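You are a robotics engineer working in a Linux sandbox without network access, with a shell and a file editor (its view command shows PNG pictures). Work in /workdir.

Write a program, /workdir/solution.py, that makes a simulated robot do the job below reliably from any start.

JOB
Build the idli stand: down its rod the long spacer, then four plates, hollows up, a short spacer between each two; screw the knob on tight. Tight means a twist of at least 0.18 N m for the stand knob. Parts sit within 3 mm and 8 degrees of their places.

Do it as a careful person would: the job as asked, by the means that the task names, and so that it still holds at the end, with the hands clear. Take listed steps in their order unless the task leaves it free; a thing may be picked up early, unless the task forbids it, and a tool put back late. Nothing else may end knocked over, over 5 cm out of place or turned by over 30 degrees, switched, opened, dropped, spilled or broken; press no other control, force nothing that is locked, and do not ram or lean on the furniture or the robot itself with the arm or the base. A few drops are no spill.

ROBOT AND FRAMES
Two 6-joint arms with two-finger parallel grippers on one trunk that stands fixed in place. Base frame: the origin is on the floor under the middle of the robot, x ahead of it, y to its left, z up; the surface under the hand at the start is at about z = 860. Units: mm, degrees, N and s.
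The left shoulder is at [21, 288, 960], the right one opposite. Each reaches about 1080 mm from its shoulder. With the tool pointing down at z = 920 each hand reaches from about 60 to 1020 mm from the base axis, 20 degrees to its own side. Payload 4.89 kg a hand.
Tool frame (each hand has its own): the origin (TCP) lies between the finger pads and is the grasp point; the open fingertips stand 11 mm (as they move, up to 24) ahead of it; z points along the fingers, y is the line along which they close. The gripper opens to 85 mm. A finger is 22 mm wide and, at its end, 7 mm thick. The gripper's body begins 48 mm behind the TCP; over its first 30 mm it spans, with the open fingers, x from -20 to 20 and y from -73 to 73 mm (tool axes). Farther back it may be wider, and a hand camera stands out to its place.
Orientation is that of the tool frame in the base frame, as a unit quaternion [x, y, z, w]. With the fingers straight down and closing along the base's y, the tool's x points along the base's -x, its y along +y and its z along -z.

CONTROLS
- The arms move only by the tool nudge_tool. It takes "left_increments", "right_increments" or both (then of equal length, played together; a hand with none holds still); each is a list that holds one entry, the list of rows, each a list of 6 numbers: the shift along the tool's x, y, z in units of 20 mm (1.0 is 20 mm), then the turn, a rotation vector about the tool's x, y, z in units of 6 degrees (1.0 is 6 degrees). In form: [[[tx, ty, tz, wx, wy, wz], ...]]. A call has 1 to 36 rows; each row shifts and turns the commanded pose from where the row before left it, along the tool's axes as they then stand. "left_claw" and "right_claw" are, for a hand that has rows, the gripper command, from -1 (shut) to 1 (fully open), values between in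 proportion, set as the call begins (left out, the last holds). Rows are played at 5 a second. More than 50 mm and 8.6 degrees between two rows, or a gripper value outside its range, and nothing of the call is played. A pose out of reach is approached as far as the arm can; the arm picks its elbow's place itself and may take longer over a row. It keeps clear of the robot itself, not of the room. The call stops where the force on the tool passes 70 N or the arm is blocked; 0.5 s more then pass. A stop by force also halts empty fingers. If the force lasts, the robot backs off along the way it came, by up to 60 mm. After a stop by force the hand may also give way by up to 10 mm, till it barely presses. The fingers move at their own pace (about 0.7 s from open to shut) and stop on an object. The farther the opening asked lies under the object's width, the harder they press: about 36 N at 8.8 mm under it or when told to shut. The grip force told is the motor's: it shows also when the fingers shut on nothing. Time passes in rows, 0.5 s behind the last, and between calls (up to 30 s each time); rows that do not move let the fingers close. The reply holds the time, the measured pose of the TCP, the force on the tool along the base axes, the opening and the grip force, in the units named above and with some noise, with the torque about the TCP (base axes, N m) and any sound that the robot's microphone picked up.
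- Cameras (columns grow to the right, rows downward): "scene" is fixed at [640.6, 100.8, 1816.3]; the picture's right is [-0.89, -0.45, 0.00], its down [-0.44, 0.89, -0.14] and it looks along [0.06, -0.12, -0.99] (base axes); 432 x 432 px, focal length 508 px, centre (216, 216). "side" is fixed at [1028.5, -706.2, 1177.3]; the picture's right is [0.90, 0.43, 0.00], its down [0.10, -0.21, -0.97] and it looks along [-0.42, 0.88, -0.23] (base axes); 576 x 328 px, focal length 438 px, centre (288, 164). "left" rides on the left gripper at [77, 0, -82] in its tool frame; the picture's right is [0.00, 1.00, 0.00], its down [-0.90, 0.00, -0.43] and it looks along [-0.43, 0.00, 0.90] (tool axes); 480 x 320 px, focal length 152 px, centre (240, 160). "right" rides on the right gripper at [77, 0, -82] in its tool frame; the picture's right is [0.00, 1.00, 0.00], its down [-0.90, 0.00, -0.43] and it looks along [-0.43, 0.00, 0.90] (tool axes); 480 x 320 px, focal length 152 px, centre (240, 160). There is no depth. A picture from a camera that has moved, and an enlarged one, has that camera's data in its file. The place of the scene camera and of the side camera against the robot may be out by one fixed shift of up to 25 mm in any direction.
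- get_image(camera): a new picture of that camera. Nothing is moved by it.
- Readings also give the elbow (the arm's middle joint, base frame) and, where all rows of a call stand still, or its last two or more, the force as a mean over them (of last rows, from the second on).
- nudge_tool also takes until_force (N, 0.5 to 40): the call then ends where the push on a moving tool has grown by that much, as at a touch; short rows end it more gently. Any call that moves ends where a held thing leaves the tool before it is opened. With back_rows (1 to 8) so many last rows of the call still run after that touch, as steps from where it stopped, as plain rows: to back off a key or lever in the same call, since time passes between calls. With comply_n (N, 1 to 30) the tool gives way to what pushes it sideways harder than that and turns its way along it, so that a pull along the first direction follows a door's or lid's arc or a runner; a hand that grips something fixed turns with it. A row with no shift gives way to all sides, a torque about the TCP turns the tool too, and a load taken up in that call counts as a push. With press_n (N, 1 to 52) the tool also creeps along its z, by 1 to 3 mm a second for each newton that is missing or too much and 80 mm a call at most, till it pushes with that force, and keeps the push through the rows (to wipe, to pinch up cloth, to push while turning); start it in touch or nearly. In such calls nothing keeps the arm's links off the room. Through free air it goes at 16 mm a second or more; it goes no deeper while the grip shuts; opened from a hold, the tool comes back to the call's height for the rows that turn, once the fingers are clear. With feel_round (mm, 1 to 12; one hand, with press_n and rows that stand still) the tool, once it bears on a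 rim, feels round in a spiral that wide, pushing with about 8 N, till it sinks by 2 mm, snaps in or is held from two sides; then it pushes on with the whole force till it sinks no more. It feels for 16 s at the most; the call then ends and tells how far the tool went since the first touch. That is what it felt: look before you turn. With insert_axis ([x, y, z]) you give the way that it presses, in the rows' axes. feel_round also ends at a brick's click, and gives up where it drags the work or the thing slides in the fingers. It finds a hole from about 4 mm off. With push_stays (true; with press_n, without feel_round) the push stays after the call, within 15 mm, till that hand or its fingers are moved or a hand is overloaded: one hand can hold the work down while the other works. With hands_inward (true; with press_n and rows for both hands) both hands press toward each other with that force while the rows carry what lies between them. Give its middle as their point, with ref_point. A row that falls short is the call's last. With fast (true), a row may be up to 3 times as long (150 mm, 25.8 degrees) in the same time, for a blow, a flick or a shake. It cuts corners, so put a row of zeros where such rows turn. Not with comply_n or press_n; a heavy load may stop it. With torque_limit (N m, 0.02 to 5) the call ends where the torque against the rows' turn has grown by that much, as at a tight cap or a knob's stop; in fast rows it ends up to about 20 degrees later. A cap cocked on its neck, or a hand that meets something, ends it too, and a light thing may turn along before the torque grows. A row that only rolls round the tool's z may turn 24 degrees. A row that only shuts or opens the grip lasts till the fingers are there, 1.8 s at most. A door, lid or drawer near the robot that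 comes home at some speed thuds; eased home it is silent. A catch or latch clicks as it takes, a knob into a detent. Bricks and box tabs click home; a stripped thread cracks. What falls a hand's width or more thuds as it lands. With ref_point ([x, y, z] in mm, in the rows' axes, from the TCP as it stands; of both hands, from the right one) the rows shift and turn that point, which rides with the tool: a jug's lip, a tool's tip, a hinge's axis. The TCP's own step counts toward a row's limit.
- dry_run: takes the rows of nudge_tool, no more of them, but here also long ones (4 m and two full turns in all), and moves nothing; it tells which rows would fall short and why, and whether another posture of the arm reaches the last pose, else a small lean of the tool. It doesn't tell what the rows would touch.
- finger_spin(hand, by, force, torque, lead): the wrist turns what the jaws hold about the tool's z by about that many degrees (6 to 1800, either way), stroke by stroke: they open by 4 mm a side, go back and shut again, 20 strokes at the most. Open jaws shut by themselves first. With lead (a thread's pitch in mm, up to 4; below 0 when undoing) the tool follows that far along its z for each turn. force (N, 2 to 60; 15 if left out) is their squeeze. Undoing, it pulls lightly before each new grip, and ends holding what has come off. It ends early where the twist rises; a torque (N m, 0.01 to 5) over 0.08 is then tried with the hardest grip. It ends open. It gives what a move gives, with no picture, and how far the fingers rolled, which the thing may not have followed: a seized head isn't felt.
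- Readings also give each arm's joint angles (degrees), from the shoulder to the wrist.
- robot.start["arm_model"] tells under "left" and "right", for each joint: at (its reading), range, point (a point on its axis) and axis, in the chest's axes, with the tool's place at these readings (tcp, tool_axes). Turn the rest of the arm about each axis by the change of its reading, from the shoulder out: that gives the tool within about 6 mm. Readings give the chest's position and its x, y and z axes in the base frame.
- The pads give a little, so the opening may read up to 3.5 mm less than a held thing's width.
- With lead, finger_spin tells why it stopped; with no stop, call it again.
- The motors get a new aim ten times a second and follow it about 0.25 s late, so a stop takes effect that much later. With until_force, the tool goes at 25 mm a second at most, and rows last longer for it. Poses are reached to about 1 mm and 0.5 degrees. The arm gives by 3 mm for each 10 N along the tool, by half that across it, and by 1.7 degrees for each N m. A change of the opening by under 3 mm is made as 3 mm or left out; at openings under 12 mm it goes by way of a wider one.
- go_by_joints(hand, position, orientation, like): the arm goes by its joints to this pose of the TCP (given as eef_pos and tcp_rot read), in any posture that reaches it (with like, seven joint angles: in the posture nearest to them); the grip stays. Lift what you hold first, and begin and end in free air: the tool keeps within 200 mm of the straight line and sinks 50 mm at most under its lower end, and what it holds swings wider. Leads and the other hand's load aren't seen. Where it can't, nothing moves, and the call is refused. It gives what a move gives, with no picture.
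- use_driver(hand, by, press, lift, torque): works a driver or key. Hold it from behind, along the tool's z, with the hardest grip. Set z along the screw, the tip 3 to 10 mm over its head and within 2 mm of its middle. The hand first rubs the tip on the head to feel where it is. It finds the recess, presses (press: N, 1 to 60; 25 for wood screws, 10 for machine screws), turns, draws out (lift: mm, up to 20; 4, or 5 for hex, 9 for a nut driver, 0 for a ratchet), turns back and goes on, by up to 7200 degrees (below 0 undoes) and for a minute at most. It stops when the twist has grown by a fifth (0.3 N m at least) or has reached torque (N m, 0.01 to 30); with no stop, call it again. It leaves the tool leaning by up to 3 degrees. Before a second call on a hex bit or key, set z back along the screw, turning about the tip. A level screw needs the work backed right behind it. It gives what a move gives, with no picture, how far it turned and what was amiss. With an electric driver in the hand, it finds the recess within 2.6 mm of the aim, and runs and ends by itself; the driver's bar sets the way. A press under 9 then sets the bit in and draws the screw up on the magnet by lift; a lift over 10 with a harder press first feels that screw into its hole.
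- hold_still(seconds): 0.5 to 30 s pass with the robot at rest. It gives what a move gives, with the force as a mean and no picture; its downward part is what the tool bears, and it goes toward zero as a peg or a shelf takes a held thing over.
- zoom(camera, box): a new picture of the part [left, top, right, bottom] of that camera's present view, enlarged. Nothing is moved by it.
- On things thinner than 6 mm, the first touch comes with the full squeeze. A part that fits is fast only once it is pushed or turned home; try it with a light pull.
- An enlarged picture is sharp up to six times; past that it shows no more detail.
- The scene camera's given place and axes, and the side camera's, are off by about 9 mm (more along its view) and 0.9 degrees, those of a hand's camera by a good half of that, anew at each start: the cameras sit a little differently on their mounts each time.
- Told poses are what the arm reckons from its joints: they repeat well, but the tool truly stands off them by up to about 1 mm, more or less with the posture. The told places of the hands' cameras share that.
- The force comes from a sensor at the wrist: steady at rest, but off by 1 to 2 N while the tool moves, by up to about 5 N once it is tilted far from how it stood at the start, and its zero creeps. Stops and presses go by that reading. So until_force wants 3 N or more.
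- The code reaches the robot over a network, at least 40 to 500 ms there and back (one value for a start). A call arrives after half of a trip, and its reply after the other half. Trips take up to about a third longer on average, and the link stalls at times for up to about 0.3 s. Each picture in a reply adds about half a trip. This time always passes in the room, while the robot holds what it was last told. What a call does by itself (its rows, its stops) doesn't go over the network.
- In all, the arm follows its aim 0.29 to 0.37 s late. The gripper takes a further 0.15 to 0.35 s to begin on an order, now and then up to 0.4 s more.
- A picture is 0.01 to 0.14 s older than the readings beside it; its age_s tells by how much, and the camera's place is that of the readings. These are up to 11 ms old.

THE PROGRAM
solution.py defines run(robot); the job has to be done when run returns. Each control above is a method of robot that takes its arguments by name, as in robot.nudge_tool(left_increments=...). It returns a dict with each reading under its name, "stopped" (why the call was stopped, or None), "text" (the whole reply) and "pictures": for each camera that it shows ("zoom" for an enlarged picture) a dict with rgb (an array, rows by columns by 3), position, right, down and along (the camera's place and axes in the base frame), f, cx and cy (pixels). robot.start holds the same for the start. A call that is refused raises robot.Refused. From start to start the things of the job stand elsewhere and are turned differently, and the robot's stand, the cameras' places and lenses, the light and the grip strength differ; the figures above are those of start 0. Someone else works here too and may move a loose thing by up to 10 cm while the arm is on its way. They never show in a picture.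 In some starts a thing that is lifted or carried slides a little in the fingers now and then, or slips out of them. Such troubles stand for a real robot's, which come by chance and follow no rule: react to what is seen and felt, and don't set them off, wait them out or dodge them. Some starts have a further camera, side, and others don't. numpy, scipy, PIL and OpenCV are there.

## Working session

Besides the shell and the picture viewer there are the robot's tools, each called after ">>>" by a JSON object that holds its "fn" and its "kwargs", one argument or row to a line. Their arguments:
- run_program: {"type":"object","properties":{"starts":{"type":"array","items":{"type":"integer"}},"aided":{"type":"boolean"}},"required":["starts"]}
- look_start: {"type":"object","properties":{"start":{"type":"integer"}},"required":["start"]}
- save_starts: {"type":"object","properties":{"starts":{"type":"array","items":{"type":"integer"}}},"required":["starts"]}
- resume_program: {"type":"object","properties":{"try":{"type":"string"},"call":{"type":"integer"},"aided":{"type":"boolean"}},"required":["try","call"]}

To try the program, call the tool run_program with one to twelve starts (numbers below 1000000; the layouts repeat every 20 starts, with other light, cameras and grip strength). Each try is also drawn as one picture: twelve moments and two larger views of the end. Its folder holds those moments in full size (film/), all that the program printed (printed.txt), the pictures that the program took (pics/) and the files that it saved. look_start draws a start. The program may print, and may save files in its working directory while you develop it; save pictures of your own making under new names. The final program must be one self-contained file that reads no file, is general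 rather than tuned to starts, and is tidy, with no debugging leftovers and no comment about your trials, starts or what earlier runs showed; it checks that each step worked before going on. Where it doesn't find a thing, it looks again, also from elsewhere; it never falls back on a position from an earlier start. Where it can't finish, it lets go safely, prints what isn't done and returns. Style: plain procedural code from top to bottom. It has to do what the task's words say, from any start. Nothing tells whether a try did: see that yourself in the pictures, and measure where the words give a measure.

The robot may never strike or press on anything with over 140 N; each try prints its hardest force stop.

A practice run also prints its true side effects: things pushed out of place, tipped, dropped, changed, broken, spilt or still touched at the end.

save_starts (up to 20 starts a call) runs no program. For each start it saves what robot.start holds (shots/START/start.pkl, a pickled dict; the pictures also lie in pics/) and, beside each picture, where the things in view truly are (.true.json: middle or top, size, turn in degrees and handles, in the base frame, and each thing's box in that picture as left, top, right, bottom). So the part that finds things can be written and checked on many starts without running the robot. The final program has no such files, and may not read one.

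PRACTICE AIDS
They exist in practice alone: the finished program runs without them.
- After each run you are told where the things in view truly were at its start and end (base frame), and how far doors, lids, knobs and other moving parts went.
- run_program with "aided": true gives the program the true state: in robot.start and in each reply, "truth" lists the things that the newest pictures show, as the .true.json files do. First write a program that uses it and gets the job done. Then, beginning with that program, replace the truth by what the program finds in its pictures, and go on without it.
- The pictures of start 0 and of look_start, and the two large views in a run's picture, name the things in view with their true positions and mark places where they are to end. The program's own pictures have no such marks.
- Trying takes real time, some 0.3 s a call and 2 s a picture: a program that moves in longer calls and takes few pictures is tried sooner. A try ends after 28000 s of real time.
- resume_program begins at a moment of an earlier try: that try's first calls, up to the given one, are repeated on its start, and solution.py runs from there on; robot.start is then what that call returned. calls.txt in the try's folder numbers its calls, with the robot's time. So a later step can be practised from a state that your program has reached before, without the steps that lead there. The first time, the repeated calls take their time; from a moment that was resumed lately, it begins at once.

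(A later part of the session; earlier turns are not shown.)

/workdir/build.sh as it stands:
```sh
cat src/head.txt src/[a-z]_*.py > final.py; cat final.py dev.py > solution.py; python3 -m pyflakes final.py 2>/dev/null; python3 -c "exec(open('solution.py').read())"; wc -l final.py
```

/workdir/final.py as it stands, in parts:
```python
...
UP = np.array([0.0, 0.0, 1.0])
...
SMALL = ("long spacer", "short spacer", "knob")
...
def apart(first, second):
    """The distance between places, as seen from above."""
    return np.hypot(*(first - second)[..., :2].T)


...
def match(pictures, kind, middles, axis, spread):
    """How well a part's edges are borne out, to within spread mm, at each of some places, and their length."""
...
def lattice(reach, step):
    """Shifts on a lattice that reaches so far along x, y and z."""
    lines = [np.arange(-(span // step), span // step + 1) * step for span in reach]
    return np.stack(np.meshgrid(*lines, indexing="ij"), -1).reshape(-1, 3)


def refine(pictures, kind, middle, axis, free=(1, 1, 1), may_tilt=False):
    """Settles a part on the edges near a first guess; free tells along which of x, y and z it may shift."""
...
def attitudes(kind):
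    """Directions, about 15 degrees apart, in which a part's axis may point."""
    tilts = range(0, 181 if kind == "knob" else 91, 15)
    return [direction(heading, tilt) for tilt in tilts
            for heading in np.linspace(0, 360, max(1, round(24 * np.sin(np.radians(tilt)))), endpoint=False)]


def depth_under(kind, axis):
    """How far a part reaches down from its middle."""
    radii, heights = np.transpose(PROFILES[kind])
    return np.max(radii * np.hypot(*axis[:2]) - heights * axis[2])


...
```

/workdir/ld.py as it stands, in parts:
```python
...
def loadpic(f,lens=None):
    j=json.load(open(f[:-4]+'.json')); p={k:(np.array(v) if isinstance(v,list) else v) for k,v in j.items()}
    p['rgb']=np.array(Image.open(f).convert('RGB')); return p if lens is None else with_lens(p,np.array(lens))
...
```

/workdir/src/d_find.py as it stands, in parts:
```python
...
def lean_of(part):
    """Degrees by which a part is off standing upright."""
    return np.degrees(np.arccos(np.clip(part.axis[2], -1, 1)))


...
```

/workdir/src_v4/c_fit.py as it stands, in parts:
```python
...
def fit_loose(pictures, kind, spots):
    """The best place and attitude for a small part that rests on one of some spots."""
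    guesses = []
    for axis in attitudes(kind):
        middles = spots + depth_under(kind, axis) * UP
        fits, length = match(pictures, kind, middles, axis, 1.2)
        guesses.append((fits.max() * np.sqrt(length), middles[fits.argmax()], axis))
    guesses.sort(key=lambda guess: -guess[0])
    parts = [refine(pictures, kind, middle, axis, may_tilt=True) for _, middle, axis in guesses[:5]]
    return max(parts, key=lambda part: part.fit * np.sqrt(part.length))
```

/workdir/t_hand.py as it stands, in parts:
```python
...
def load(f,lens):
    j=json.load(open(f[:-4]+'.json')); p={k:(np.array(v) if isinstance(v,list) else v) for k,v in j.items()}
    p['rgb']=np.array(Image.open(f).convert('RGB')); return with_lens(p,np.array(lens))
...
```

```bash
cd /workdir && cat > t_loose.py <<'E'
from ld import *
I=pickle.load(open('data/loose.pkl','rb'))
def pics_of(i): return [loadpic(f,i['lens'][n]) for f,n in i['files']]
def show(p): return '%s %s lean%.0f fit%.2f L%.0f'%(p.kind,p.middle,lean_of(p),p.fit,p.length)
if __name__=='__main__':
    for i in I:
        if i['d'].endswith('208') and apart(i['spot'],np.array([433,-164,0]))<10:
            P=pics_of(i); spots=np.r_[i['spot'][:2],i['counter']]+lattice((12,12,0),2.0)
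            kind='short spacer'; G=[]
            for axis in attitudes(kind):
                middles = spots + depth_under(kind, axis) * UP
                fits, length = match(P, kind, middles, axis, 1.2)
                G.append((fits.max() * np.sqrt(length), middles[fits.argmax()], axis))
            G.sort(key=lambda g:-g[0]); print(i['files'][0][0])
            for g in G[:12]:
                print('  %.1f'%g[0],g[1],g[2],'->',show(refine(P,kind,g[1],g[2],may_tilt=True)))
E
python3 t_loose.py
```

```text
runs/027_start208/pics/337_zoom.png
  14.1 [ 430.2  -165.4   868.06] [0.71 0.71 0.  ] -> short spacer [ 432.45 -166.15  874.51] lean91 fit0.74 L123
  14.0 [ 430.2  -165.4   868.06] [-0.71 -0.71  0.  ] -> short spacer [ 432.45 -166.15  874.51] lean89 fit0.74 L123
  13.9 [ 432.2  -163.4   868.06] [-0.87 -0.5   0.  ] -> short spacer [ 432.5  -166.25  874.66] lean89 fit0.74 L123
  13.9 [ 432.2 -163.4  869.6] [0.83 0.5  0.26] -> short spacer [ 432.35 -165.95  873.05] lean73 fit0.63 L118
  13.9 [ 432.2  -163.4   868.06] [0.87 0.5  0.  ] -> short spacer [ 432.35 -166.1   874.36] lean91 fit0.74 L123
  13.3 [ 432.2 -165.4  869.6] [0.66 0.71 0.26] -> short spacer [ 431.45 -166.75  874.25] lean77 fit0.64 L116
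  12.9 [ 432.2 -163.4  869.6] [-0.56  0.79  0.26] -> short spacer [ 433.4 -163.7  868.1] lean88 fit1.12 L126
  12.8 [ 432.2 -165.4  870.5] [0.72 0.49 0.5 ] -> short spacer [ 431.15 -164.2   869.3 ] lean68 fit0.66 L118
  12.8 [ 432.2  -165.4   868.06] [ 0.71 -0.71  0.  ] -> short spacer [ 433.4  -163.6   868.06] lean92 fit1.13 L126
  12.7 [ 434.2  -163.4   868.06] [ 0.5  -0.87  0.  ] -> short spacer [ 433.45 -163.55  868.06] lean92 fit1.12 L126
  12.5 [ 434.2  -163.4   868.06] [-0.5   0.87  0.  ] -> short spacer [ 433.45 -163.55  868.06] lean88 fit1.12 L127
  12.5 [ 432.2  -165.4   868.06] [-0.71  0.71  0.  ] -> short spacer [ 433.4  -163.6   868.06] lean88 fit1.12 L127
runs/027_start208/pics/448_zoom.png
  13.8 [ 432.2 -163.4  869.6] [0.83 0.5  0.26] -> short spacer [ 431.6  -164.15  869.45] lean72 fit0.69 L117
  13.8 [ 432.2  -163.4   868.06] [-0.87 -0.5   0.  ] -> short spacer [ 432.65 -166.25  874.96] lean89 fit0.73 L123
  13.7 [ 432.2  -163.4   868.06] [0.87 0.5  0.  ] -> short spacer [ 432.65 -166.25  874.96] lean91 fit0.73 L123
  13.4 [ 432.2 -165.4  869.6] [0.66 0.71 0.26] -> short spacer [ 431.75 -166.6   873.35] lean76 fit0.67 L116
  13.3 [ 432.2  -163.4   868.06] [0.71 0.71 0.  ] -> short spacer [ 431.3  -164.45  871.21] lean91 fit0.65 L123
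  13.2 [ 432.2  -163.4   868.06] [-0.71 -0.71  0.  ] -> short spacer [ 431.3  -164.45  871.21] lean89 fit0.65 L123
  12.8 [ 432.2 -165.4  870.5] [0.72 0.49 0.5 ] -> short spacer [ 431.6  -164.05  869.45] lean72 fit0.69 L117
  12.5 [ 432.2  -165.4   868.06] [ 0.71 -0.71  0.  ] -> short spacer [ 434.   -163.45  869.26] lean92 fit1.08 L126
  12.3 [ 434.2  -163.4   868.06] [ 0.5  -0.87  0.  ] -> short spacer [ 434.05 -163.4   869.26] lean92 fit1.08 L126
  12.2 [ 432.2 -163.4  869.6] [-0.56  0.79  0.26] -> short spacer [ 434.   -163.4   869.15] lean89 fit1.07 L127
  12.2 [ 432.2  -165.4   868.06] [-0.71  0.71  0.  ] -> short spacer [ 434.   -163.45  869.26] lean88 fit1.07 L127
  12.0 [ 434.2  -163.4   868.06] [-0.5   0.87  0.  ] -> short spacer [ 434.05 -163.4   869.26] lean88 fit1.08 L127
runs/027_start208/pics/627_zoom.png
  13.7 [ 430.2  -165.4   868.06] [0.71 0.71 0.  ] -> short spacer [ 430.95 -164.5   864.61] lean90 fit0.62 L123
  13.6 [ 430.2  -165.4   868.06] [-0.71 -0.71  0.  ] -> short spacer [ 430.95 -164.5   864.61] lean90 fit0.62 L123
  13.2 [ 432.2  -163.4   868.06] [-0.87 -0.5   0.  ] -> short spacer [ 432.35 -166.4   875.11] lean90 fit0.70 L124
  13.2 [ 432.2 -165.4  869.6] [0.83 0.5  0.26] -> short spacer [ 431.3 -164.5  869.9] lean70 fit0.65 L119
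  13.2 [ 432.2  -163.4   868.06] [0.87 0.5  0.  ] -> short spacer [ 432.35 -166.4   875.11] lean90 fit0.70 L123
  13.1 [ 432.2 -165.4  869.6] [0.66 0.71 0.26] -> short spacer [ 431.3  -164.5   869.75] lean70 fit0.65 L119
  12.5 [ 430.2 -165.4  870.5] [0.72 0.49 0.5 ] -> short spacer [ 431.25 -164.5   869.3 ] lean68 fit0.65 L118
  12.1 [ 432.2  -165.4   868.06] [ 0.71 -0.71  0.  ] -> short spacer [ 434.3  -163.3   869.71] lean92 fit1.04 L126
  11.9 [ 432.2  -165.4   868.06] [-0.71  0.71  0.  ] -> short spacer [ 434.3  -163.3   869.71] lean88 fit1.04 L127
  11.7 [ 432.2 -163.4  869.6] [-0.56  0.79  0.26] -> short spacer [ 434.15 -163.4   869.6 ] lean89 fit1.03 L127
  11.6 [ 432.2 -163.4  869.6] [-0.75 -0.61  0.26] -> short spacer [ 432.35 -166.4   875.  ] lean90 fit0.70 L124
  11.5 [ 434.2  -163.4   868.06] [ 0.5  -0.87  0.  ] -> short spacer [ 434.2  -163.4   869.71] lean92 fit1.03 L126
runs/027_start208/pics/748_zoom.png
  14.1 [ 432.2  -163.4   868.06] [-0.87 -0.5   0.  ] -> short spacer [ 432.35 -165.95  874.36] lean89 fit0.74 L123
  14.0 [ 432.2  -163.4   868.06] [0.87 0.5  0.  ] -> short spacer [ 432.35 -165.8   874.36] lean91 fit0.74 L123
  13.9 [ 432.2 -163.4  869.6] [0.83 0.5  0.26] -> short spacer [ 431.45 -164.    869.6 ] lean71 fit0.65 L118
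  13.8 [ 430.2  -165.4   868.06] [0.71 0.71 0.  ] -> short spacer [ 431.1  -164.05  863.71] lean88 fit0.63 L117
  13.8 [ 430.2  -165.4   868.06] [-0.71 -0.71  0.  ] -> short spacer [ 430.8  -164.2   863.86] lean89 fit0.63 L123
  13.0 [ 432.2 -165.4  869.6] [0.66 0.71 0.26] -> short spacer [ 431.45 -166.45  873.2 ] lean77 fit0.65 L116
  12.8 [ 430.2 -165.4  870.5] [0.72 0.49 0.5 ] -> short spacer [ 431.7  -165.7   872.15] lean75 fit0.62 L116
  12.7 [ 432.2 -163.4  869.6] [-0.56  0.79  0.26] -> short spacer [ 433.1  -163.55  867.8 ] lean88 fit1.13 L127
  12.7 [ 432.2  -165.4   868.06] [-0.71  0.71  0.  ] -> short spacer [ 433.1  -163.45  867.76] lean87 fit1.14 L126
  12.6 [ 432.2  -165.4   868.06] [ 0.71 -0.71  0.  ] -> short spacer [ 433.1  -163.45  867.61] lean92 fit1.14 L126
  12.5 [ 434.2  -163.4   868.06] [-0.5   0.87  0.  ] -> short spacer [ 433.15 -163.4   867.76] lean87 fit1.13 L126
  12.4 [ 434.2  -163.4   868.06] [ 0.5  -0.87  0.  ] -> short spacer [ 433.15 -163.4   867.61] lean92 fit1.13 L126
```

```bash
cd /workdir && python3 - <<'E'
def sub(f,a,b):
    t=open(f).read(); assert t.count(a)==1,(f,a,t.count(a)); open(f,'w').write(t.replace(a,b))
sub('src/c_fit.py','''    guesses.sort(key=lambda guess: -guess[0])
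    parts = [refine(pictures, kind, middle, axis, may_tilt=True) for _, middle, axis in guesses[:5]]
''','''    unlike = []
    for _, middle, axis in sorted(guesses, key=lambda guess: -guess[0]):
        if all(axis @ turned < 0.9 or apart(middle, placed) > 6 for placed, turned in unlike):
            unlike.append((middle, axis))
    parts = [refine(pictures, kind, middle, axis, may_tilt=True) for middle, axis in unlike[:9]]
''')
E
cat > t_loose2.py <<'E'
from t_loose import *
import multiprocessing as mp
cv2.setNumThreads(1)
def one(i):
    P=pics_of(i); b=max(i['res'],key=lambda r:float(r[3])); m=np.array(b[1].split(),float)
    wide=i['spot'][2]>1000
    spots=np.r_[i['spot'][:2],i['counter']+4]+lattice((26 if wide else 12,26 if wide else 12,4),4.0)*[1,1,0]
    spots=np.r_[i['spot'][:2],i['counter']]+lattice((26 if wide else 12,26 if wide else 12,0),2.0)
    spots=np.vstack([spots,spots+8*UP])
    t=time.process_time()
    p=max((fit_loose(P,k,spots) for k in SMALL),key=lambda p:p.fit*np.sqrt(p.length))
    return '%s old %s %s %s | new %s %.1fs'%(i['d'][5:],b[0],b[2],b[3],show(p),time.process_time()-t),float(b[3]),p.fit,float(b[2]),lean_of(p)
S=[i for i in I if max(float(r[3]) for r in i['res'])>0.66]
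S=[i for n,i in enumerate(S) if float(max(i['res'],key=lambda r:float(r[3]))[2])>8 or n%5==0]
with mp.Pool(2) as pool: R=pool.map(one,S)
print(len(R))
for s,a,b,l0,l1 in R:
    if abs(a-b)>0.1 or (a>0.95 and abs(min(l0,180-l0)-min(l1,180-l1))>4): print(s)
E
timeout 560 python3 t_loose2.py
```

```text
100
023_start102 old short spacer 1.9 1.45 | new short spacer [616.8  -90.7  876.51] lean0 fit1.11 L157 1.7s
023_start103 old knob 178.4 1.16 | new knob [ 635.15 -209.3   875.05] lean178 fit1.02 L284 1.5s
023_start103 old knob 178.5 1.19 | new knob [ 635.35 -210.    876.1 ] lean178 fit1.04 L284 1.5s
023_start105 old short spacer 2.3 1.45 | new short spacer [580.45   0.7  874.86] lean3 fit1.34 L147 1.6s
023_start106 old short spacer 2.6 1.54 | new short spacer [ 664.7 -111.4  875. ] lean3 fit1.23 L148 1.5s
023_start107 old short spacer 3.3 1.42 | new short spacer [647.6  -97.8  875.83] lean0 fit1.24 L157 1.5s
023_start109 old short spacer 2.8 1.57 | new short spacer [ 564.45 -158.7   866.42] lean3 fit1.21 L148 1.5s
023_start110 old long spacer 2.2 1.43 | new long spacer [624.25  60.35 879.41] lean2 fit1.28 L156 1.4s
024_start102 old long spacer 1.3 1.56 | new long spacer [677.1  -90.   881.08] lean2 fit0.95 L156 1.3s
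024_start103 old knob 177.7 1.17 | new knob [ 635.45 -209.55  874.7 ] lean177 fit1.06 L283 1.4s
024_start112 old knob 178.3 1.16 | new knob [ 582.1 -309.4  875.7] lean178 fit1.02 L283 1.4s
024_start114 old knob 65.6 1.04 | new knob [ 633.7  -130.55  872.72] lean66 fit0.88 L178 1.6s
024_start117 old knob 178.6 1.20 | new knob [ 682.75 -215.15  873.83] lean178 fit0.85 L284 1.5s
024_start117 old long spacer 0.7 1.38 | new long spacer [677.35  -6.2  881.1 ] lean1 fit1.20 L156 1.6s
024_start117 old knob 178.6 1.24 | new knob [ 682.85 -215.3   874.1 ] lean177 fit0.88 L284 1.6s
024_start117 old knob 2.9 1.51 | new knob [ 689.15 -120.25  881.97] lean3 fit1.33 L168 1.6s
025_start112 old knob 178.7 1.24 | new knob [ 581.95 -309.6   875.44] lean179 fit1.06 L305 1.5s
025_start117 old knob 179.0 1.21 | new knob [ 682.5  -215.45  874.55] lean178 fit0.99 L284 1.5s
025_start117 old knob 178.8 1.25 | new knob [ 682.55 -215.55  874.52] lean179 fit1.02 L284 1.5s
025_start121 old short spacer 1.0 1.59 | new short spacer [711.7  -90.1  874.07] lean1 fit0.79 L157 1.4s
025_start124 old short spacer 2.7 1.53 | new short spacer [ 564.45 -149.15  874.37] lean1 fit1.43 L149 1.4s
025_start124 old knob 177.6 1.36 | new knob [ 468.45 -141.55  873.83] lean179 fit1.19 L284 1.4s
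025_start132 old short spacer 2.3 1.61 | new short spacer [ 615.8  -148.7   875.34] lean2 fit1.44 L148 1.5s
025_start132 old knob 91.4 1.27 | new knob [ 529.55 -297.15  874.89] lean91 fit1.09 L181 1.5s
025_start132 old short spacer 72.2 0.93 | new short spacer [882.15 241.   864.94] lean89 fit0.72 L111 1.5s
025_start132 old short spacer 54.8 0.68 | new short spacer [624.65  28.25 872.68] lean63 fit0.80 L105 4.0s
025_start132 old short spacer 53.7 0.69 | new short spacer [625.65  27.95 870.98] lean62 fit0.83 L104 3.9s
025_start132 old short spacer 65.7 0.91 | new long spacer [584.85 -22.65 872.48] lean69 fit0.75 L141 4.2s
025_start132 old short spacer 61.7 0.75 | new short spacer [609.25 -39.75 881.58] lean53 fit0.62 L116 3.7s
025_start138 old knob 1.4 1.40 | new knob [767.3  -36.85 881.85] lean3 fit1.22 L168 1.4s
025_start140 old short spacer 0.1 1.42 | new short spacer [721.85 -27.65 873.21] lean4 fit1.14 L147 1.6s
026_start132 old short spacer 61.1 0.69 | new short spacer [599.3  333.1  881.54] lean56 fit0.95 L126 1.3s
026_start132 old short spacer 69.8 0.77 | new long spacer [882.7  155.6  865.95] lean86 fit0.64 L145 1.3s
026_start132 old short spacer 54.8 0.70 | new short spacer [600.8  334.75 883.79] lean55 fit1.00 L127 1.6s
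026_start132 old knob 92.9 1.16 | new knob [ 434.4  -307.75  873.65] lean91 fit1.06 L193 1.3s
027_start202 old knob 2.9 1.29 | new knob [ 658.9  -208.6   880.78] lean3 fit0.98 L168 1.3s
027_start203 old short spacer 2.7 1.51 | new short spacer [664.1   10.65 873.79] lean2 fit1.35 L148 1.5s
027_start203 old knob 177.2 1.19 | new knob [ 633.6  -209.35  873.85] lean178 fit1.05 L282 1.4s
027_start204 old short spacer 95.6 0.69 | new knob [ 519.85 -520.25  877.11] lean84 fit0.41 L206 1.4s
027_start206 old long spacer 0.7 1.45 | new long spacer [725.4   10.45 880.58] lean2 fit1.60 L155 1.5s
027_start208 old knob 0.9 1.31 | new knob [ 645.75 -199.35  881.53] lean3 fit1.14 L169 1.4s
027_start208 old long spacer 88.6 0.73 | new short spacer [ 433.4  -163.6   868.06] lean92 fit1.13 L126 1.3s
027_start208 old short spacer 63.5 0.68 | new short spacer [598.65 381.9  881.5 ] lean58 fit0.95 L125 1.3s
027_start208 old short spacer 90.7 0.76 | new short spacer [ 434.   -163.45  869.26] lean92 fit1.08 L126 1.3s
027_start208 old short spacer 59.0 0.76 | new short spacer [621.65 383.15 880.9 ] lean59 fit0.88 L125 1.3s
027_start208 old short spacer 58.6 0.80 | new short spacer [598.5  381.85 881.35] lean58 fit0.95 L125 1.3s
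027_start208 old short spacer 58.7 0.79 | new short spacer [598.75 383.85 884.65] lean58 fit1.01 L125 1.3s
027_start208 old short spacer 56.1 0.74 | new short spacer [598.65 384.05 884.8 ] lean59 fit0.97 L125 1.3s
027_start208 old long spacer 88.6 0.72 | new short spacer [ 434.3  -163.3   869.71] lean92 fit1.04 L126 1.4s
027_start208 old short spacer 57.4 0.73 | new short spacer [601.9  380.3  878.35] lean58 fit0.89 L125 1.3s
027_start208 old short spacer 58.2 0.70 | new short spacer [598.6 384.2 884.8] lean58 fit0.98 L125 1.4s
027_start208 old short spacer 0.9 1.55 | new short spacer [ 613.55 -101.05  875.47] lean4 fit1.37 L148 1.5s
027_start209 old short spacer 3.0 1.52 | new short spacer [ 564.05 -159.3   874.5 ] lean2 fit1.31 L148 1.5s
```

```bash
cd /workdir && sh build.sh && awk 'length>120' final.py && python3 -c "import ast;ast.parse(open('solution.py').read())" && echo ok
```

```text
1288 final.py
ok
```

>>> {"fn": "run_program", "kwargs": {
  "starts": [201,204,208,210,211,212,213,214,215,216,217,218]
}}

```text
start 201: the program ran to its end; ended at 1212 s after 475 calls; force stops 0; side effects: none; picture: runs/028_start201/film.png
truly, at the start (base frame, mm): long spacer middle [775.0, -40.0, 881.0], turned -90.0 degrees; idli plate middle [750.0, 225.0, 880.0], turned -90.0 degrees; short spacer middle [712.0, -92.0, 875.0], turned 83.0 degrees; idli plate middle [900.0, 225.0, 880.0], turned -65.0 degrees; short spacer middle [715.0, -160.0, 875.0], turned -90.0 degrees; idli plate middle [900.0, 50.0, 880.0], turned -40.0 degrees; short spacer middle [698.0, -32.0, 875.0], turned -14.0 degrees; idli plate middle [900.0, -125.0, 880.0], turned -15.0 degrees; stand knob middle [755.0, -162.0, 882.0], turned 169.0 degrees; coconut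 half middle [740.0, -390.0, 885.0], turned -90.0 degrees; idli stand foot middle [750.0, 50.0, 944.0], turned -90.0 degrees; peanut meal bowl middle [700.0, -490.0, 879.0], turned -90.0 degrees; blue parts board middle [825.0, 50.0, 864.0], turned -90.0 degrees
truly, at the end (base frame, mm): long spacer middle [750.0, 49.0, 893.0], turned -79.0 degrees; idli plate middle [750.0, 49.0, 940.0], turned -97.0 degrees; short spacer middle [750.0, 49.0, 959.0], turned 102.0 degrees; idli plate middle [751.0, 49.0, 1000.0], turned -96.0 degrees; short spacer middle [751.0, 49.0, 989.0], turned -100.0 degrees; idli plate middle [750.0, 49.0, 910.0], turned -16.0 degrees; short spacer middle [750.0, 49.0, 929.0], turned 6.0 degrees; idli plate middle [751.0, 49.0, 970.0], turned -16.0 degrees; stand knob middle [750.0, 49.0, 1026.0], turned -116.0 degrees; peanut meal bowl middle [700.0, -490.0, 879.0], turned -90.0 degrees
truly, parts that move: coconut scraper crank turns from 0 (shut) to 360 (open) degrees: 0 at the start, 0 to 0 on the way, 0 at the end; lime press lever turns from 0 (shut) to 100 (open) degrees: 100 at the start, 100 to 100 on the way, 100 at the end; coffee mill crank turns from 0 (shut) to 360 (open) degrees: 0 at the start, 0 to 0 on the way, 0 at the end; puri press lid turns from 0 (shut) to 100 (open) degrees: 100 at the start, 100 to 100 on the way, 100 at the end
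The stand is built; its knob took a twist of 0.30 N m.
cpu 27

start 204: the program ran to its end; ended at 1120 s after 489 calls; force stops 0; side effects: none; picture: runs/028_start204/film.png
truly, at the start (base frame, mm): long spacer middle [625.0, -90.0, 881.0], turned -90.0 degrees; idli plate middle [600.0, 175.0, 880.0], turned -90.0 degrees; short spacer middle [565.0, -150.0, 875.0], turned -90.0 degrees; idli plate middle [750.0, 175.0, 880.0], turned -65.0 degrees; short spacer middle [583.0, -210.0, 875.0], turned -94.0 degrees; idli plate middle [750.0, 0.0, 880.0], turned -40.0 degrees; short spacer middle [565.0, -90.0, 875.0], turned -90.0 degrees; idli plate middle [750.0, -175.0, 880.0], turned -15.0 degrees; stand knob middle [469.0, -142.0, 874.0], turned 166.0 degrees; coconut half middle [590.0, -440.0, 885.0], turned -90.0 degrees; peanut meal bowl middle [550.0, -540.0, 879.0], turned -90.0 degrees; coconut scraper crank middle [810.0, -377.0, 970.0], turned to 0.0 degrees (shut 0.0, open 360.0); idli stand foot middle [600.0, 0.0, 944.0], turned -90.0 degrees; spice box lid middle [650.0, -730.0, 932.0], turned -90.0 degrees
truly, at the end (base frame, mm): long spacer middle [602.0, 2.0, 893.0], turned -72.0 degrees; idli plate middle [602.0, 1.0, 940.0], turned -100.0 degrees; short spacer middle [601.0, 2.0, 959.0], turned -57.0 degrees; idli plate middle [602.0, 2.0, 970.0], turned -100.0 degrees; short spacer middle [602.0, 2.0, 989.0], turned 4.0 degrees; idli plate middle [602.0, 2.0, 910.0], turned -13.0 degrees; short spacer middle [601.0, 1.0, 929.0], turned -101.0 degrees; idli plate middle [602.0, 2.0, 1000.0], turned 21.0 degrees; stand knob middle [602.0, 2.0, 1026.0], turned -22.0 degrees; coconut half middle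 [590.0, -440.0, 885.0], turned -90.0 degrees; peanut meal bowl middle [550.0, -540.0, 879.0], turned -90.0 degrees; round rolling board middle [635.0, 500.0, 877.0], turned -90.0 degrees; oil bowl middle [550.0, 675.0, 880.0], turned -90.0 degrees
truly, parts that move: coconut scraper crank turns from 0 (shut) to 360 (open) degrees: 0 at the start, 0 to 0 on the way, 0 at the end; coffee mill crank turns from 0 (shut) to 360 (open) degrees: 0 at the start, 0 to 0 on the way, 0 at the end; lime press lever turns from 0 (shut) to 100 (open) degrees: 100 at the start, 100 to 100 on the way, 100 at the end; puri press lid turns from 0 (shut) to 100 (open) degrees: 100 at the start, 100 to 100 on the way, 100 at the end
The stand is built; its knob took a twist of 0.33 N m.
cpu 33

start 208: the program ran to its end; ended at 1072 s after 426 calls; force stops 0; side effects: none; picture: runs/028_start208/film.png
truly, at the start (base frame, mm): long spacer middle [675.0, -40.0, 881.0], turned -90.0 degrees; idli plate middle [650.0, 225.0, 880.0], turned -90.0 degrees; short spacer middle [615.0, -100.0, 875.0], turned -90.0 degrees; idli plate middle [800.0, 225.0, 880.0], turned -65.0 degrees; short spacer middle [597.0, -157.0, 875.0], turned 118.0 degrees; idli plate middle [800.0, 50.0, 880.0], turned -40.0 degrees; short spacer middle [604.0, -52.0, 875.0], turned 19.0 degrees; idli plate middle [800.0, -125.0, 880.0], turned -15.0 degrees; stand knob middle [647.0, -199.0, 882.0], turned -42.0 degrees; idli stand foot middle [650.0, 50.0, 944.0], turned -90.0 degrees; blue parts board middle [725.0, 50.0, 864.0], turned -90.0 degrees; coconut half middle [640.0, -390.0, 885.0], turned -90.0 degrees; peanut meal bowl middle [600.0, -490.0, 879.0], turned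 -90.0 degrees; rolling pin middle [750.0, 385.0, 879.0], turned -90.0 degrees; coconut scraper crank middle [860.0, -327.0, 970.0], turned to 0.0 degrees (shut 0.0, open 360.0)
truly, at the end (base frame, mm): long spacer middle [649.0, 50.0, 893.0], turned -77.0 degrees; idli plate middle [649.0, 50.0, 940.0], turned -94.0 degrees; short spacer middle [649.0, 50.0, 959.0], turned -95.0 degrees; idli plate middle [649.0, 50.0, 1000.0], turned -93.0 degrees; short spacer middle [649.0, 50.0, 989.0], turned 115.0 degrees; idli plate middle [650.0, 50.0, 910.0], turned -28.0 degrees; short spacer middle [649.0, 50.0, 929.0], turned 41.0 degrees; idli plate middle [649.0, 50.0, 970.0], turned 27.0 degrees; stand knob middle [649.0, 50.0, 1026.0], turned -134.0 degrees; peanut meal bowl middle [600.0, -490.0, 879.0], turned -90.0 degrees; coconut half middle [640.0, -390.0, 885.0], turned -90.0 degrees; round rolling board middle [685.0, 550.0, 877.0], turned -90.0 degrees
truly, parts that move: coconut scraper crank turns from 0 (shut) to 360 (open) degrees: 0 at the start, 0 to 0 on the way, 0 at the end; lime press lever turns from 0 (shut) to 100 (open) degrees: 100 at the start, 100 to 100 on the way, 100 at the end; coffee mill crank turns from 0 (shut) to 360 (open) degrees: 0 at the start, 0 to 0 on the way, 0 at the end; puri press lid turns from 0 (shut) to 100 (open) degrees: 100 at the start, 100 to 100 on the way, 100 at the end
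The stand is built; its knob took a twist of 0.30 N m.
cpu 26

start 210: the program ran to its end; ended at 4299 s after 2184 calls; force stops 0; side effects: none; picture: runs/028_start210/film.png
truly, at the start (base frame, mm): long spacer middle [625.0, 60.0, 881.0], turned -90.0 degrees; idli plate middle [600.0, 325.0, 880.0], turned -90.0 degrees; short spacer middle [565.0, 0.0, 875.0], turned -90.0 degrees; idli plate middle [750.0, 325.0, 880.0], turned -65.0 degrees; short spacer middle [565.0, -60.0, 875.0], turned -90.0 degrees; idli plate middle [750.0, 150.0, 880.0], turned -40.0 degrees; short spacer middle [546.0, 72.0, 875.0], turned -67.0 degrees; idli plate middle [750.0, -25.0, 880.0], turned -15.0 degrees; stand knob middle [510.0, -2.0, 874.0], turned 44.0 degrees; idli stand foot middle [600.0, 150.0, 944.0], turned -90.0 degrees; blue parts board middle [675.0, 150.0, 864.0], turned -90.0 degrees; coconut half middle [590.0, -290.0, 885.0], turned -90.0 degrees; peanut meal bowl middle [550.0, -390.0, 879.0], turned -90.0 degrees; coconut scraper crank middle [810.0, -227.0, 970.0], turned to 0.0 degrees (shut 0.0, open 360.0); rolling pin middle [700.0, 485.0, 879.0], turned -90.0 degrees
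truly, at the end (base frame, mm): long spacer middle [600.0, 150.0, 893.0], turned 91.0 degrees; idli plate middle [599.0, 150.0, 940.0], turned -124.0 degrees; short spacer middle [600.0, 150.0, 959.0], turned 141.0 degrees; idli plate middle [362.0, 695.0, 872.0], turned -88.0 degrees; short spacer middle [600.0, 150.0, 989.0], turned -87.0 degrees; idli plate middle [600.0, 150.0, 910.0], turned -65.0 degrees; short spacer middle [600.0, 151.0, 929.0], turned 124.0 degrees; idli plate middle [600.0, 150.0, 970.0], turned 25.0 degrees; stand knob middle [504.0, 63.0, 874.0], turned -54.0 degrees; peanut meal bowl middle [550.0, -390.0, 879.0], turned -90.0 degrees; spice box lid middle [650.0, -580.0, 932.0], turned -90.0 degrees; coconut half middle [590.0, -290.0, 885.0], turned -90.0 degrees; round spice box middle [650.0, -580.0, 888.0], turned -90.0 degrees; rolling pin middle [700.0, 485.0, 879.0], turned -90.0 degrees; round rolling board middle [635.0, 650.0, 877.0], turned -90.0 degrees
truly, parts that move: coconut scraper crank turns from 0 (shut) to 360 (open) degrees: 0 at the start, 0 to 0 on the way, 0 at the end; lime press lever turns from 0 (shut) to 100 (open) degrees: 100 at the start, 100 to 100 on the way, 100 at the end; coffee mill crank turns from 0 (shut) to 360 (open) degrees: 0 at the start, 0 to 0 on the way, 0 at the end; puri press lid turns from 0 (shut) to 100 (open) degrees: 100 at the start, 100 to 100 on the way, 100 at the end
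Not finished: the plate could not be put on. Still to be put on: plate, knob.
cpu 356

start 211: the program ran to its end; ended at 1376 s after 502 calls; force stops 0; side effects: none; picture: runs/028_start211/film.png
truly, at the start (base frame, mm): long spacer middle [775.0, 10.0, 881.0], turned -90.0 degrees; idli plate middle [750.0, 275.0, 880.0], turned -90.0 degrees; short spacer middle [715.0, -50.0, 875.0], turned -90.0 degrees; idli plate middle [900.0, 275.0, 880.0], turned -65.0 degrees; short spacer middle [715.0, -110.0, 875.0], turned -90.0 degrees; idli plate middle [900.0, 100.0, 880.0], turned -40.0 degrees; short spacer middle [733.0, -4.0, 875.0], turned 104.0 degrees; idli plate middle [900.0, -75.0, 880.0], turned -15.0 degrees; stand knob middle [767.0, -155.0, 882.0], turned 76.0 degrees; coconut half middle [740.0, -340.0, 885.0], turned -90.0 degrees; peanut meal bowl middle [700.0, -440.0, 879.0], turned -90.0 degrees; idli stand foot middle [750.0, 100.0, 944.0], turned -90.0 degrees
truly, at the end (base frame, mm): long spacer middle [751.0, 101.0, 893.0], turned -77.0 degrees; idli plate middle [751.0, 101.0, 940.0], turned -91.0 degrees; short spacer middle [751.0, 101.0, 959.0], turned -108.0 degrees; idli plate middle [751.0, 101.0, 970.0], turned -103.0 degrees; short spacer middle [751.0, 101.0, 989.0], turned -84.0 degrees; idli plate middle [751.0, 101.0, 910.0], turned -68.0 degrees; short spacer middle [751.0, 101.0, 929.0], turned 117.0 degrees; idli plate middle [751.0, 101.0, 1000.0], turned 7.0 degrees; stand knob middle [751.0, 101.0, 1026.0], turned 61.0 degrees; peanut meal bowl middle [700.0, -440.0, 879.0], turned -90.0 degrees
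truly, parts that move: third top prep drawer slides from 0 (shut) to 290 (open) mm: 0 at the start, 0 to 0 on the way, 0 at the end; coconut scraper crank turns from 0 (shut) to 360 (open) degrees: 0 at the start, 0 to 0 on the way, 0 at the end; second top prep drawer slides from 0 (shut) to 290 (open) mm: 0 at the start, 0 to 0 on the way, 0 at the end; lime press lever turns from 0 (shut) to 100 (open) degrees: 100 at the start, 100 to 100 on the way, 100 at the end; coffee mill crank turns from 0 (shut) to 360 (open) degrees: 0 at the start, 0 to 0 on the way, 0 at the end; puri press lid turns from 0 (shut) to 100 (open) degrees: 100 at the start, 100 to 100 on the way, 100 at the end
The stand is built; its knob took a twist of 0.31 N m.
cpu 28

start 212: the program ran to its end; ended at 1278 s after 534 calls; force stops 0; side effects: none; picture: runs/028_start212/film.png
truly, at the start (base frame, mm): long spacer middle [675.0, -90.0, 881.0], turned -90.0 degrees; idli plate middle [650.0, 175.0, 880.0], turned -90.0 degrees; short spacer middle [615.0, -150.0, 875.0], turned -90.0 degrees; idli plate middle [800.0, 175.0, 880.0], turned -65.0 degrees; short spacer middle [615.0, -210.0, 875.0], turned -90.0 degrees; idli plate middle [800.0, 0.0, 880.0], turned -40.0 degrees; short spacer middle [615.0, -90.0, 875.0], turned -90.0 degrees; idli plate middle [800.0, -175.0, 880.0], turned -15.0 degrees; stand knob middle [581.0, -310.0, 874.0], turned 57.0 degrees; coconut half middle [640.0, -440.0, 885.0], turned -90.0 degrees; peanut meal bowl middle [600.0, -540.0, 879.0], turned -90.0 degrees; coconut scraper crank middle [860.0, -377.0, 970.0], turned to 0.0 degrees (shut 0.0, open 360.0); idli stand foot middle [650.0, 0.0, 944.0], turned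 -90.0 degrees
truly, at the end (base frame, mm): long spacer middle [650.0, 4.0, 893.0], turned -73.0 degrees; idli plate middle [651.0, 4.0, 940.0], turned -86.0 degrees; short spacer middle [650.0, 4.0, 959.0], turned 168.0 degrees; idli plate middle [650.0, 4.0, 970.0], turned -101.0 degrees; short spacer middle [650.0, 4.0, 989.0], turned 131.0 degrees; idli plate middle [651.0, 4.0, 910.0], turned -13.0 degrees; short spacer middle [651.0, 4.0, 929.0], turned -103.0 degrees; idli plate middle [651.0, 4.0, 1000.0], turned 4.0 degrees; stand knob middle [651.0, 4.0, 1026.0], turned -149.0 degrees; peanut meal bowl middle [600.0, -540.0, 879.0], turned -90.0 degrees; coconut half middle [640.0, -440.0, 885.0], turned -90.0 degrees; round rolling board middle [685.0, 500.0, 877.0], turned -90.0 degrees; oil bowl middle [600.0, 675.0, 880.0], turned -90.0 degrees
truly, parts that move: coconut scraper crank turns from 0 (shut) to 360 (open) degrees: 0 at the start, 0 to 0 on the way, 0 at the end; third top prep drawer slides from 0 (shut) to 290 (open) mm: 0 at the start, 0 to 0 on the way, 0 at the end; coffee mill crank turns from 0 (shut) to 360 (open) degrees: 0 at the start, 0 to 0 on the way, 0 at the end; second top prep drawer slides from 0 (shut) to 290 (open) mm: 0 at the start, 0 to 0 on the way, 0 at the end; puri press lid turns from 0 (shut) to 100 (open) degrees: 100 at the start, 100 to 100 on the way, 100 at the end
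The stand is built; its knob took a twist of 0.30 N m.
cpu 31

start 213: the program ran to its end; ended at 986 s after 423 calls; force stops 0; side effects: none; picture: runs/028_start213/film.png
truly, at the start (base frame, mm): long spacer middle [625.0, -90.0, 881.0], turned -90.0 degrees; idli plate middle [600.0, 175.0, 880.0], turned -90.0 degrees; short spacer middle [565.0, -150.0, 875.0], turned -90.0 degrees; idli plate middle [750.0, 175.0, 880.0], turned -65.0 degrees; short spacer middle [553.0, -203.0, 875.0], turned 101.0 degrees; idli plate middle [750.0, 0.0, 880.0], turned -40.0 degrees; short spacer middle [553.0, -77.0, 875.0], turned -56.0 degrees; idli plate middle [750.0, -175.0, 880.0], turned -15.0 degrees; stand knob middle [619.0, -238.0, 882.0], turned -151.0 degrees; coconut half middle [590.0, -440.0, 885.0], turned -90.0 degrees; peanut meal bowl middle [550.0, -540.0, 879.0], turned -90.0 degrees; idli stand foot middle [600.0, 0.0, 944.0], turned -90.0 degrees; coconut scraper crank middle [810.0, -377.0, 970.0], turned to 0.0 degrees (shut 0.0, open 360.0); blue parts board middle [675.0, 0.0, 864.0], turned -90.0 degrees; spice box lid middle [650.0, -730.0, 932.0], turned -90.0 degrees
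truly, at the end (base frame, mm): long spacer middle [600.0, -1.0, 893.0], turned -79.0 degrees; idli plate middle [600.0, -1.0, 940.0], turned -97.0 degrees; short spacer middle [600.0, 0.0, 959.0], turned -97.0 degrees; idli plate middle [599.0, -1.0, 1000.0], turned -96.0 degrees; short spacer middle [600.0, -1.0, 989.0], turned 106.0 degrees; idli plate middle [599.0, 0.0, 910.0], turned -9.0 degrees; short spacer middle [600.0, -1.0, 929.0], turned -55.0 degrees; idli plate middle [599.0, -1.0, 970.0], turned 8.0 degrees; stand knob middle [600.0, 0.0, 1026.0], turned 115.0 degrees; coconut half middle [590.0, -440.0, 885.0], turned -90.0 degrees; peanut meal bowl middle [550.0, -540.0, 879.0], turned -90.0 degrees; round rolling board middle [635.0, 500.0, 877.0], turned -90.0 degrees; oil bowl middle [550.0, 675.0, 880.0], turned -90.0 degrees
truly, parts that move: coconut scraper crank turns from 0 (shut) to 360 (open) degrees: 0 at the start, 0 to 0 on the way, 0 at the end; coffee mill crank turns from 0 (shut) to 360 (open) degrees: 0 at the start, 0 to 0 on the way, 0 at the end; lime press lever turns from 0 (shut) to 100 (open) degrees: 100 at the start, 100 to 100 on the way, 100 at the end; third top prep drawer slides from 0 (shut) to 290 (open) mm: 0 at the start, 0 to 0 on the way, 0 at the end; puri press lid turns from 0 (shut) to 100 (open) degrees: 100 at the start, 100 to 100 on the way, 100 at the end
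The stand is built; its knob took a twist of 0.31 N m.
cpu 25

start 214: the program ran to its end; ended at 1151 s after 519 calls; force stops 0; side effects: none; picture: runs/028_start214/film.png
truly, at the start (base frame, mm): long spacer middle [721.0, 71.0, 881.0], turned -171.0 degrees; idli plate middle [700.0, 325.0, 880.0], turned -90.0 degrees; short spacer middle [665.0, 0.0, 875.0], turned -90.0 degrees; idli plate middle [860.0, 356.0, 880.0], turned 10.0 degrees; short spacer middle [665.0, -60.0, 875.0], turned -90.0 degrees; idli plate middle [850.0, 150.0, 880.0], turned -40.0 degrees; short spacer middle [665.0, 60.0, 875.0], turned -90.0 degrees; idli plate middle [850.0, -25.0, 880.0], turned -15.0 degrees; stand knob middle [635.0, -131.0, 874.0], turned -177.0 degrees; idli stand foot middle [700.0, 150.0, 944.0], turned -90.0 degrees; coconut half middle [690.0, -290.0, 885.0], turned -90.0 degrees; peanut meal bowl middle [650.0, -390.0, 879.0], turned -90.0 degrees; blue parts board middle [775.0, 150.0, 864.0], turned -90.0 degrees; rolling pin middle [800.0, 485.0, 879.0], turned -90.0 degrees; coconut scraper crank middle [910.0, -227.0, 970.0], turned to 0.0 degrees (shut 0.0, open 360.0); spice box lid middle [750.0, -580.0, 932.0], turned -90.0 degrees
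truly, at the end (base frame, mm): long spacer middle [701.0, 149.0, 893.0], turned -162.0 degrees; idli plate middle [701.0, 149.0, 940.0], turned -99.0 degrees; short spacer middle [701.0, 149.0, 959.0], turned -72.0 degrees; idli plate middle [701.0, 149.0, 1000.0], turned -40.0 degrees; short spacer middle [701.0, 150.0, 989.0], turned -85.0 degrees; idli plate middle [701.0, 150.0, 910.0], turned -52.0 degrees; short spacer middle [701.0, 149.0, 929.0], turned -82.0 degrees; idli plate middle [701.0, 149.0, 970.0], turned 7.0 degrees; stand knob middle [701.0, 149.0, 1026.0], turned -174.0 degrees; peanut meal bowl middle [650.0, -390.0, 879.0], turned -90.0 degrees
truly, parts that move: coconut scraper crank turns from 0 (shut) to 360 (open) degrees: 0 at the start, 0 to 0 on the way, 0 at the end; fourth top prep drawer slides from 0 (shut) to 290 (open) mm: 0 at the start, 0 to 0 on the way, 0 at the end; lime press lever turns from 0 (shut) to 100 (open) degrees: 100 at the start, 100 to 100 on the way, 100 at the end; coffee mill crank turns from 0 (shut) to 360 (open) degrees: 0 at the start, 0 to 0 on the way, 0 at the end; fifth top prep drawer slides from 0 (shut) to 290 (open) mm: 0 at the start, 0 to 0 on the way, 0 at the end; fourth middle prep drawer slides from 0 (shut) to 290 (open) mm: 0 at the start, 0 to 0 on the way, 0 at the end
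The stand is built; its knob took a twist of 0.30 N m.
cpu 29

start 215: the program ran to its end; ended at 1355 s after 564 calls; force stops 0; side effects: none; picture: runs/028_start215/film.png
truly, at the start (base frame, mm): long spacer middle [605.0, -72.0, 881.0], turned 11.0 degrees; idli plate middle [600.0, 175.0, 880.0], turned -90.0 degrees; short spacer middle [565.0, -150.0, 875.0], turned -90.0 degrees; idli plate middle [750.0, 175.0, 880.0], turned -65.0 degrees; short spacer middle [565.0, -210.0, 875.0], turned -90.0 degrees; idli plate middle [750.0, 0.0, 880.0], turned -40.0 degrees; short spacer middle [565.0, -90.0, 875.0], turned -90.0 degrees; idli plate middle [750.0, -175.0, 880.0], turned -15.0 degrees; stand knob middle [474.0, -255.0, 874.0], turned -30.0 degrees; idli stand foot middle [600.0, 0.0, 944.0], turned -90.0 degrees; blue parts board middle [675.0, 0.0, 864.0], turned -90.0 degrees; coconut half middle [590.0, -440.0, 885.0], turned -90.0 degrees; rolling pin middle [700.0, 335.0, 879.0], turned -90.0 degrees; peanut meal bowl middle [550.0, -540.0, 879.0], turned -90.0 degrees; coconut scraper crank middle [810.0, -377.0, 970.0], turned to 0.0 degrees (shut 0.0, open 360.0); third top prep drawer middle [390.0, 135.0, 717.0], slid to 0.0 (shut 0.0, open 290.0)
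truly, at the end (base frame, mm): long spacer middle [599.0, -4.0, 893.0], turned 26.0 degrees; idli plate middle [599.0, -3.0, 940.0], turned -104.0 degrees; short spacer middle [599.0, -3.0, 959.0], turned -120.0 degrees; idli plate middle [599.0, -3.0, 1000.0], turned -65.0 degrees; short spacer middle [599.0, -3.0, 989.0], turned -20.0 degrees; idli plate middle [599.0, -3.0, 910.0], turned -26.0 degrees; short spacer middle [599.0, -4.0, 929.0], turned -108.0 degrees; idli plate middle [599.0, -3.0, 970.0], turned 2.0 degrees; stand knob middle [599.0, -3.0, 1026.0], turned -161.0 degrees; coconut half middle [590.0, -440.0, 885.0], turned -90.0 degrees; peanut meal bowl middle [550.0, -540.0, 879.0], turned -90.0 degrees; round rolling board middle [635.0, 500.0, 877.0], turned -90.0 degrees; oil bowl middle [550.0, 675.0, 880.0], turned -90.0 degrees
truly, parts that move: coconut scraper crank turns from 0 (shut) to 360 (open) degrees: 0 at the start, 0 to 0 on the way, 0 at the end; third top prep drawer slides from 0 (shut) to 290 (open) mm: 0 at the start, 0 to 0 on the way, 0 at the end; coffee mill crank turns from 0 (shut) to 360 (open) degrees: 0 at the start, 0 to 0 on the way, 0 at the end; second top prep drawer slides from 0 (shut) to 290 (open) mm: 0 at the start, 0 to 0 on the way, 0 at the end; lime press lever turns from 0 (shut) to 100 (open) degrees: 100 at the start, 100 to 100 on the way, 100 at the end; puri press lid turns from 0 (shut) to 100 (open) degrees: 100 at the start, 100 to 100 on the way, 100 at the end
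The stand is built; its knob took a twist of 0.33 N m.
cpu 34

start 216: the program ran to its end; ended at 964 s after 434 calls; force stops 0; side effects: none; picture: runs/028_start216/film.png
truly, at the start (base frame, mm): long spacer middle [613.0, 42.0, 881.0], turned 0.0 degrees; idli plate middle [600.0, 325.0, 880.0], turned -90.0 degrees; short spacer middle [578.0, 11.0, 875.0], turned 66.0 degrees; idli plate middle [750.0, 325.0, 880.0], turned -65.0 degrees; short spacer middle [565.0, -60.0, 875.0], turned -90.0 degrees; idli plate middle [750.0, 150.0, 880.0], turned -40.0 degrees; short spacer middle [565.0, 60.0, 875.0], turned -90.0 degrees; idli plate middle [750.0, -25.0, 880.0], turned -15.0 degrees; stand knob middle [542.0, -174.0, 874.0], turned -38.0 degrees; idli stand foot middle [600.0, 150.0, 944.0], turned -90.0 degrees; coconut half middle [590.0, -290.0, 885.0], turned -90.0 degrees; blue parts board middle [675.0, 150.0, 864.0], turned -90.0 degrees; coconut scraper crank middle [810.0, -227.0, 970.0], turned to 0.0 degrees (shut 0.0, open 360.0); peanut meal bowl middle [550.0, -390.0, 879.0], turned -90.0 degrees; rolling pin middle [700.0, 485.0, 879.0], turned -90.0 degrees
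truly, at the end (base frame, mm): long spacer middle [601.0, 152.0, 893.0], turned 87.0 degrees; idli plate middle [601.0, 151.0, 940.0], turned -93.0 degrees; short spacer middle [602.0, 151.0, 959.0], turned 75.0 degrees; idli plate middle [601.0, 152.0, 970.0], turned -114.0 degrees; short spacer middle [601.0, 151.0, 989.0], turned -91.0 degrees; idli plate middle [602.0, 152.0, 910.0], turned -80.0 degrees; short spacer middle [601.0, 152.0, 929.0], turned 101.0 degrees; idli plate middle [601.0, 152.0, 1000.0], turned 15.0 degrees; stand knob middle [601.0, 152.0, 1026.0], turned 8.0 degrees; peanut meal bowl middle [550.0, -390.0, 879.0], turned -90.0 degrees; spice box lid middle [650.0, -580.0, 932.0], turned -90.0 degrees; coconut half middle [590.0, -290.0, 885.0], turned -90.0 degrees; round spice box middle [650.0, -580.0, 888.0], turned -90.0 degrees; rolling pin middle [700.0, 485.0, 879.0], turned -90.0 degrees; round rolling board middle [635.0, 650.0, 877.0], turned -90.0 degrees
truly, parts that move: coconut scraper crank turns from 0 (shut) to 360 (open) degrees: 0 at the start, 0 to 0 on the way, 0 at the end; lime press lever turns from 0 (shut) to 100 (open) degrees: 100 at the start, 100 to 100 on the way, 100 at the end; coffee mill crank turns from 0 (shut) to 360 (open) degrees: 0 at the start, 0 to 0 on the way, 0 at the end
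The stand is built; its knob took a twist of 0.30 N m.
cpu 23

start 217: the program ran to its end; ended at 1163 s after 514 calls; force stops 0; side effects: none; picture: runs/028_start217/film.png
truly, at the start (base frame, mm): long spacer middle [676.0, -5.0, 881.0], turned 144.0 degrees; idli plate middle [650.0, 275.0, 880.0], turned -90.0 degrees; short spacer middle [623.0, -58.0, 875.0], turned 5.0 degrees; idli plate middle [803.0, 331.0, 880.0], turned -93.0 degrees; short spacer middle [615.0, -110.0, 875.0], turned -90.0 degrees; idli plate middle [800.0, 100.0, 880.0], turned -40.0 degrees; short spacer middle [615.0, 10.0, 875.0], turned -90.0 degrees; idli plate middle [800.0, -75.0, 880.0], turned -15.0 degrees; stand knob middle [682.0, -215.0, 874.0], turned -60.0 degrees; coconut half middle [640.0, -340.0, 885.0], turned -90.0 degrees; idli stand foot middle [650.0, 100.0, 944.0], turned -90.0 degrees; peanut meal bowl middle [600.0, -440.0, 879.0], turned -90.0 degrees; coconut scraper crank middle [860.0, -277.0, 970.0], turned to 0.0 degrees (shut 0.0, open 360.0); blue parts board middle [725.0, 100.0, 864.0], turned -90.0 degrees; rolling pin middle [750.0, 435.0, 879.0], turned -90.0 degrees
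truly, at the end (base frame, mm): long spacer middle [651.0, 99.0, 893.0], turned -153.0 degrees; idli plate middle [650.0, 99.0, 940.0], turned -102.0 degrees; short spacer middle [650.0, 99.0, 959.0], turned -12.0 degrees; idli plate middle [651.0, 99.0, 1000.0], turned -137.0 degrees; short spacer middle [651.0, 99.0, 989.0], turned -88.0 degrees; idli plate middle [651.0, 99.0, 910.0], turned -79.0 degrees; short spacer middle [650.0, 99.0, 929.0], turned -101.0 degrees; idli plate middle [651.0, 99.0, 970.0], turned 17.0 degrees; stand knob middle [650.0, 99.0, 1026.0], turned -48.0 degrees; peanut meal bowl middle [600.0, -440.0, 879.0], turned -90.0 degrees; coconut half middle [640.0, -340.0, 885.0], turned -90.0 degrees; spice box lid middle [700.0, -630.0, 932.0], turned -90.0 degrees; round rolling board middle [685.0, 600.0, 877.0], turned -90.0 degrees
truly, parts that move: coconut scraper crank turns from 0 (shut) to 360 (open) degrees: 0 at the start, 0 to 0 on the way, 0 at the end; third top prep drawer slides from 0 (shut) to 290 (open) mm: 0 at the start, 0 to 0 on the way, 0 at the end; second top prep drawer slides from 0 (shut) to 290 (open) mm: 0 at the start, 0 to 0 on the way, 0 at the end; lime press lever turns from 0 (shut) to 100 (open) degrees: 100 at the start, 100 to 100 on the way, 100 at the end; coffee mill crank turns from 0 (shut) to 360 (open) degrees: 0 at the start, 0 to 0 on the way, 0 at the end; puri press lid turns from 0 (shut) to 100 (open) degrees: 100 at the start, 100 to 100 on the way, 100 at the end
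The stand is built; its knob took a twist of 0.36 N m.
cpu 34

start 218: the program ran to its end; ended at 1316 s after 505 calls; force stops 0; side effects: none; picture: runs/028_start218/film.png
truly, at the start (base frame, mm): long spacer middle [775.0, 110.0, 881.0], turned -90.0 degrees; idli plate middle [750.0, 375.0, 880.0], turned -90.0 degrees; short spacer middle [724.0, 37.0, 875.0], turned -46.0 degrees; idli plate middle [900.0, 375.0, 880.0], turned -65.0 degrees; short spacer middle [715.0, -10.0, 875.0], turned -90.0 degrees; idli plate middle [900.0, 200.0, 880.0], turned -40.0 degrees; short spacer middle [725.0, 98.0, 875.0], turned -87.0 degrees; idli plate middle [900.0, 25.0, 880.0], turned -15.0 degrees; stand knob middle [767.0, -36.0, 882.0], turned 37.0 degrees; idli stand foot middle [750.0, 200.0, 944.0], turned -90.0 degrees; coconut half middle [740.0, -240.0, 885.0], turned -90.0 degrees
truly, at the end (base frame, mm): long spacer middle [752.0, 200.0, 893.0], turned -116.0 degrees; idli plate middle [752.0, 200.0, 940.0], turned -142.0 degrees; short spacer middle [752.0, 200.0, 959.0], turned -51.0 degrees; idli plate middle [752.0, 200.0, 1000.0], turned -125.0 degrees; short spacer middle [752.0, 200.0, 989.0], turned -97.0 degrees; idli plate middle [751.0, 200.0, 910.0], turned -74.0 degrees; short spacer middle [752.0, 200.0, 929.0], turned -96.0 degrees; idli plate middle [752.0, 200.0, 970.0], turned -11.0 degrees; stand knob middle [752.0, 200.0, 1026.0], turned 20.0 degrees
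truly, parts that move: coconut scraper crank turns from 0 (shut) to 360 (open) degrees: 0 at the start, 0 to 0 on the way, 0 at the end; lime press lever turns from 0 (shut) to 100 (open) degrees: 100 at the start, 100 to 100 on the way, 100 at the end; coffee mill crank turns from 0 (shut) to 360 (open) degrees: 0 at the start, 0 to 0 on the way, 0 at the end; puri press lid turns from 0 (shut) to 100 (open) degrees: 100 at the start, 100 to 100 on the way, 100 at the end
The stand is built; its knob took a twist of 0.32 N m.
cpu 27
```

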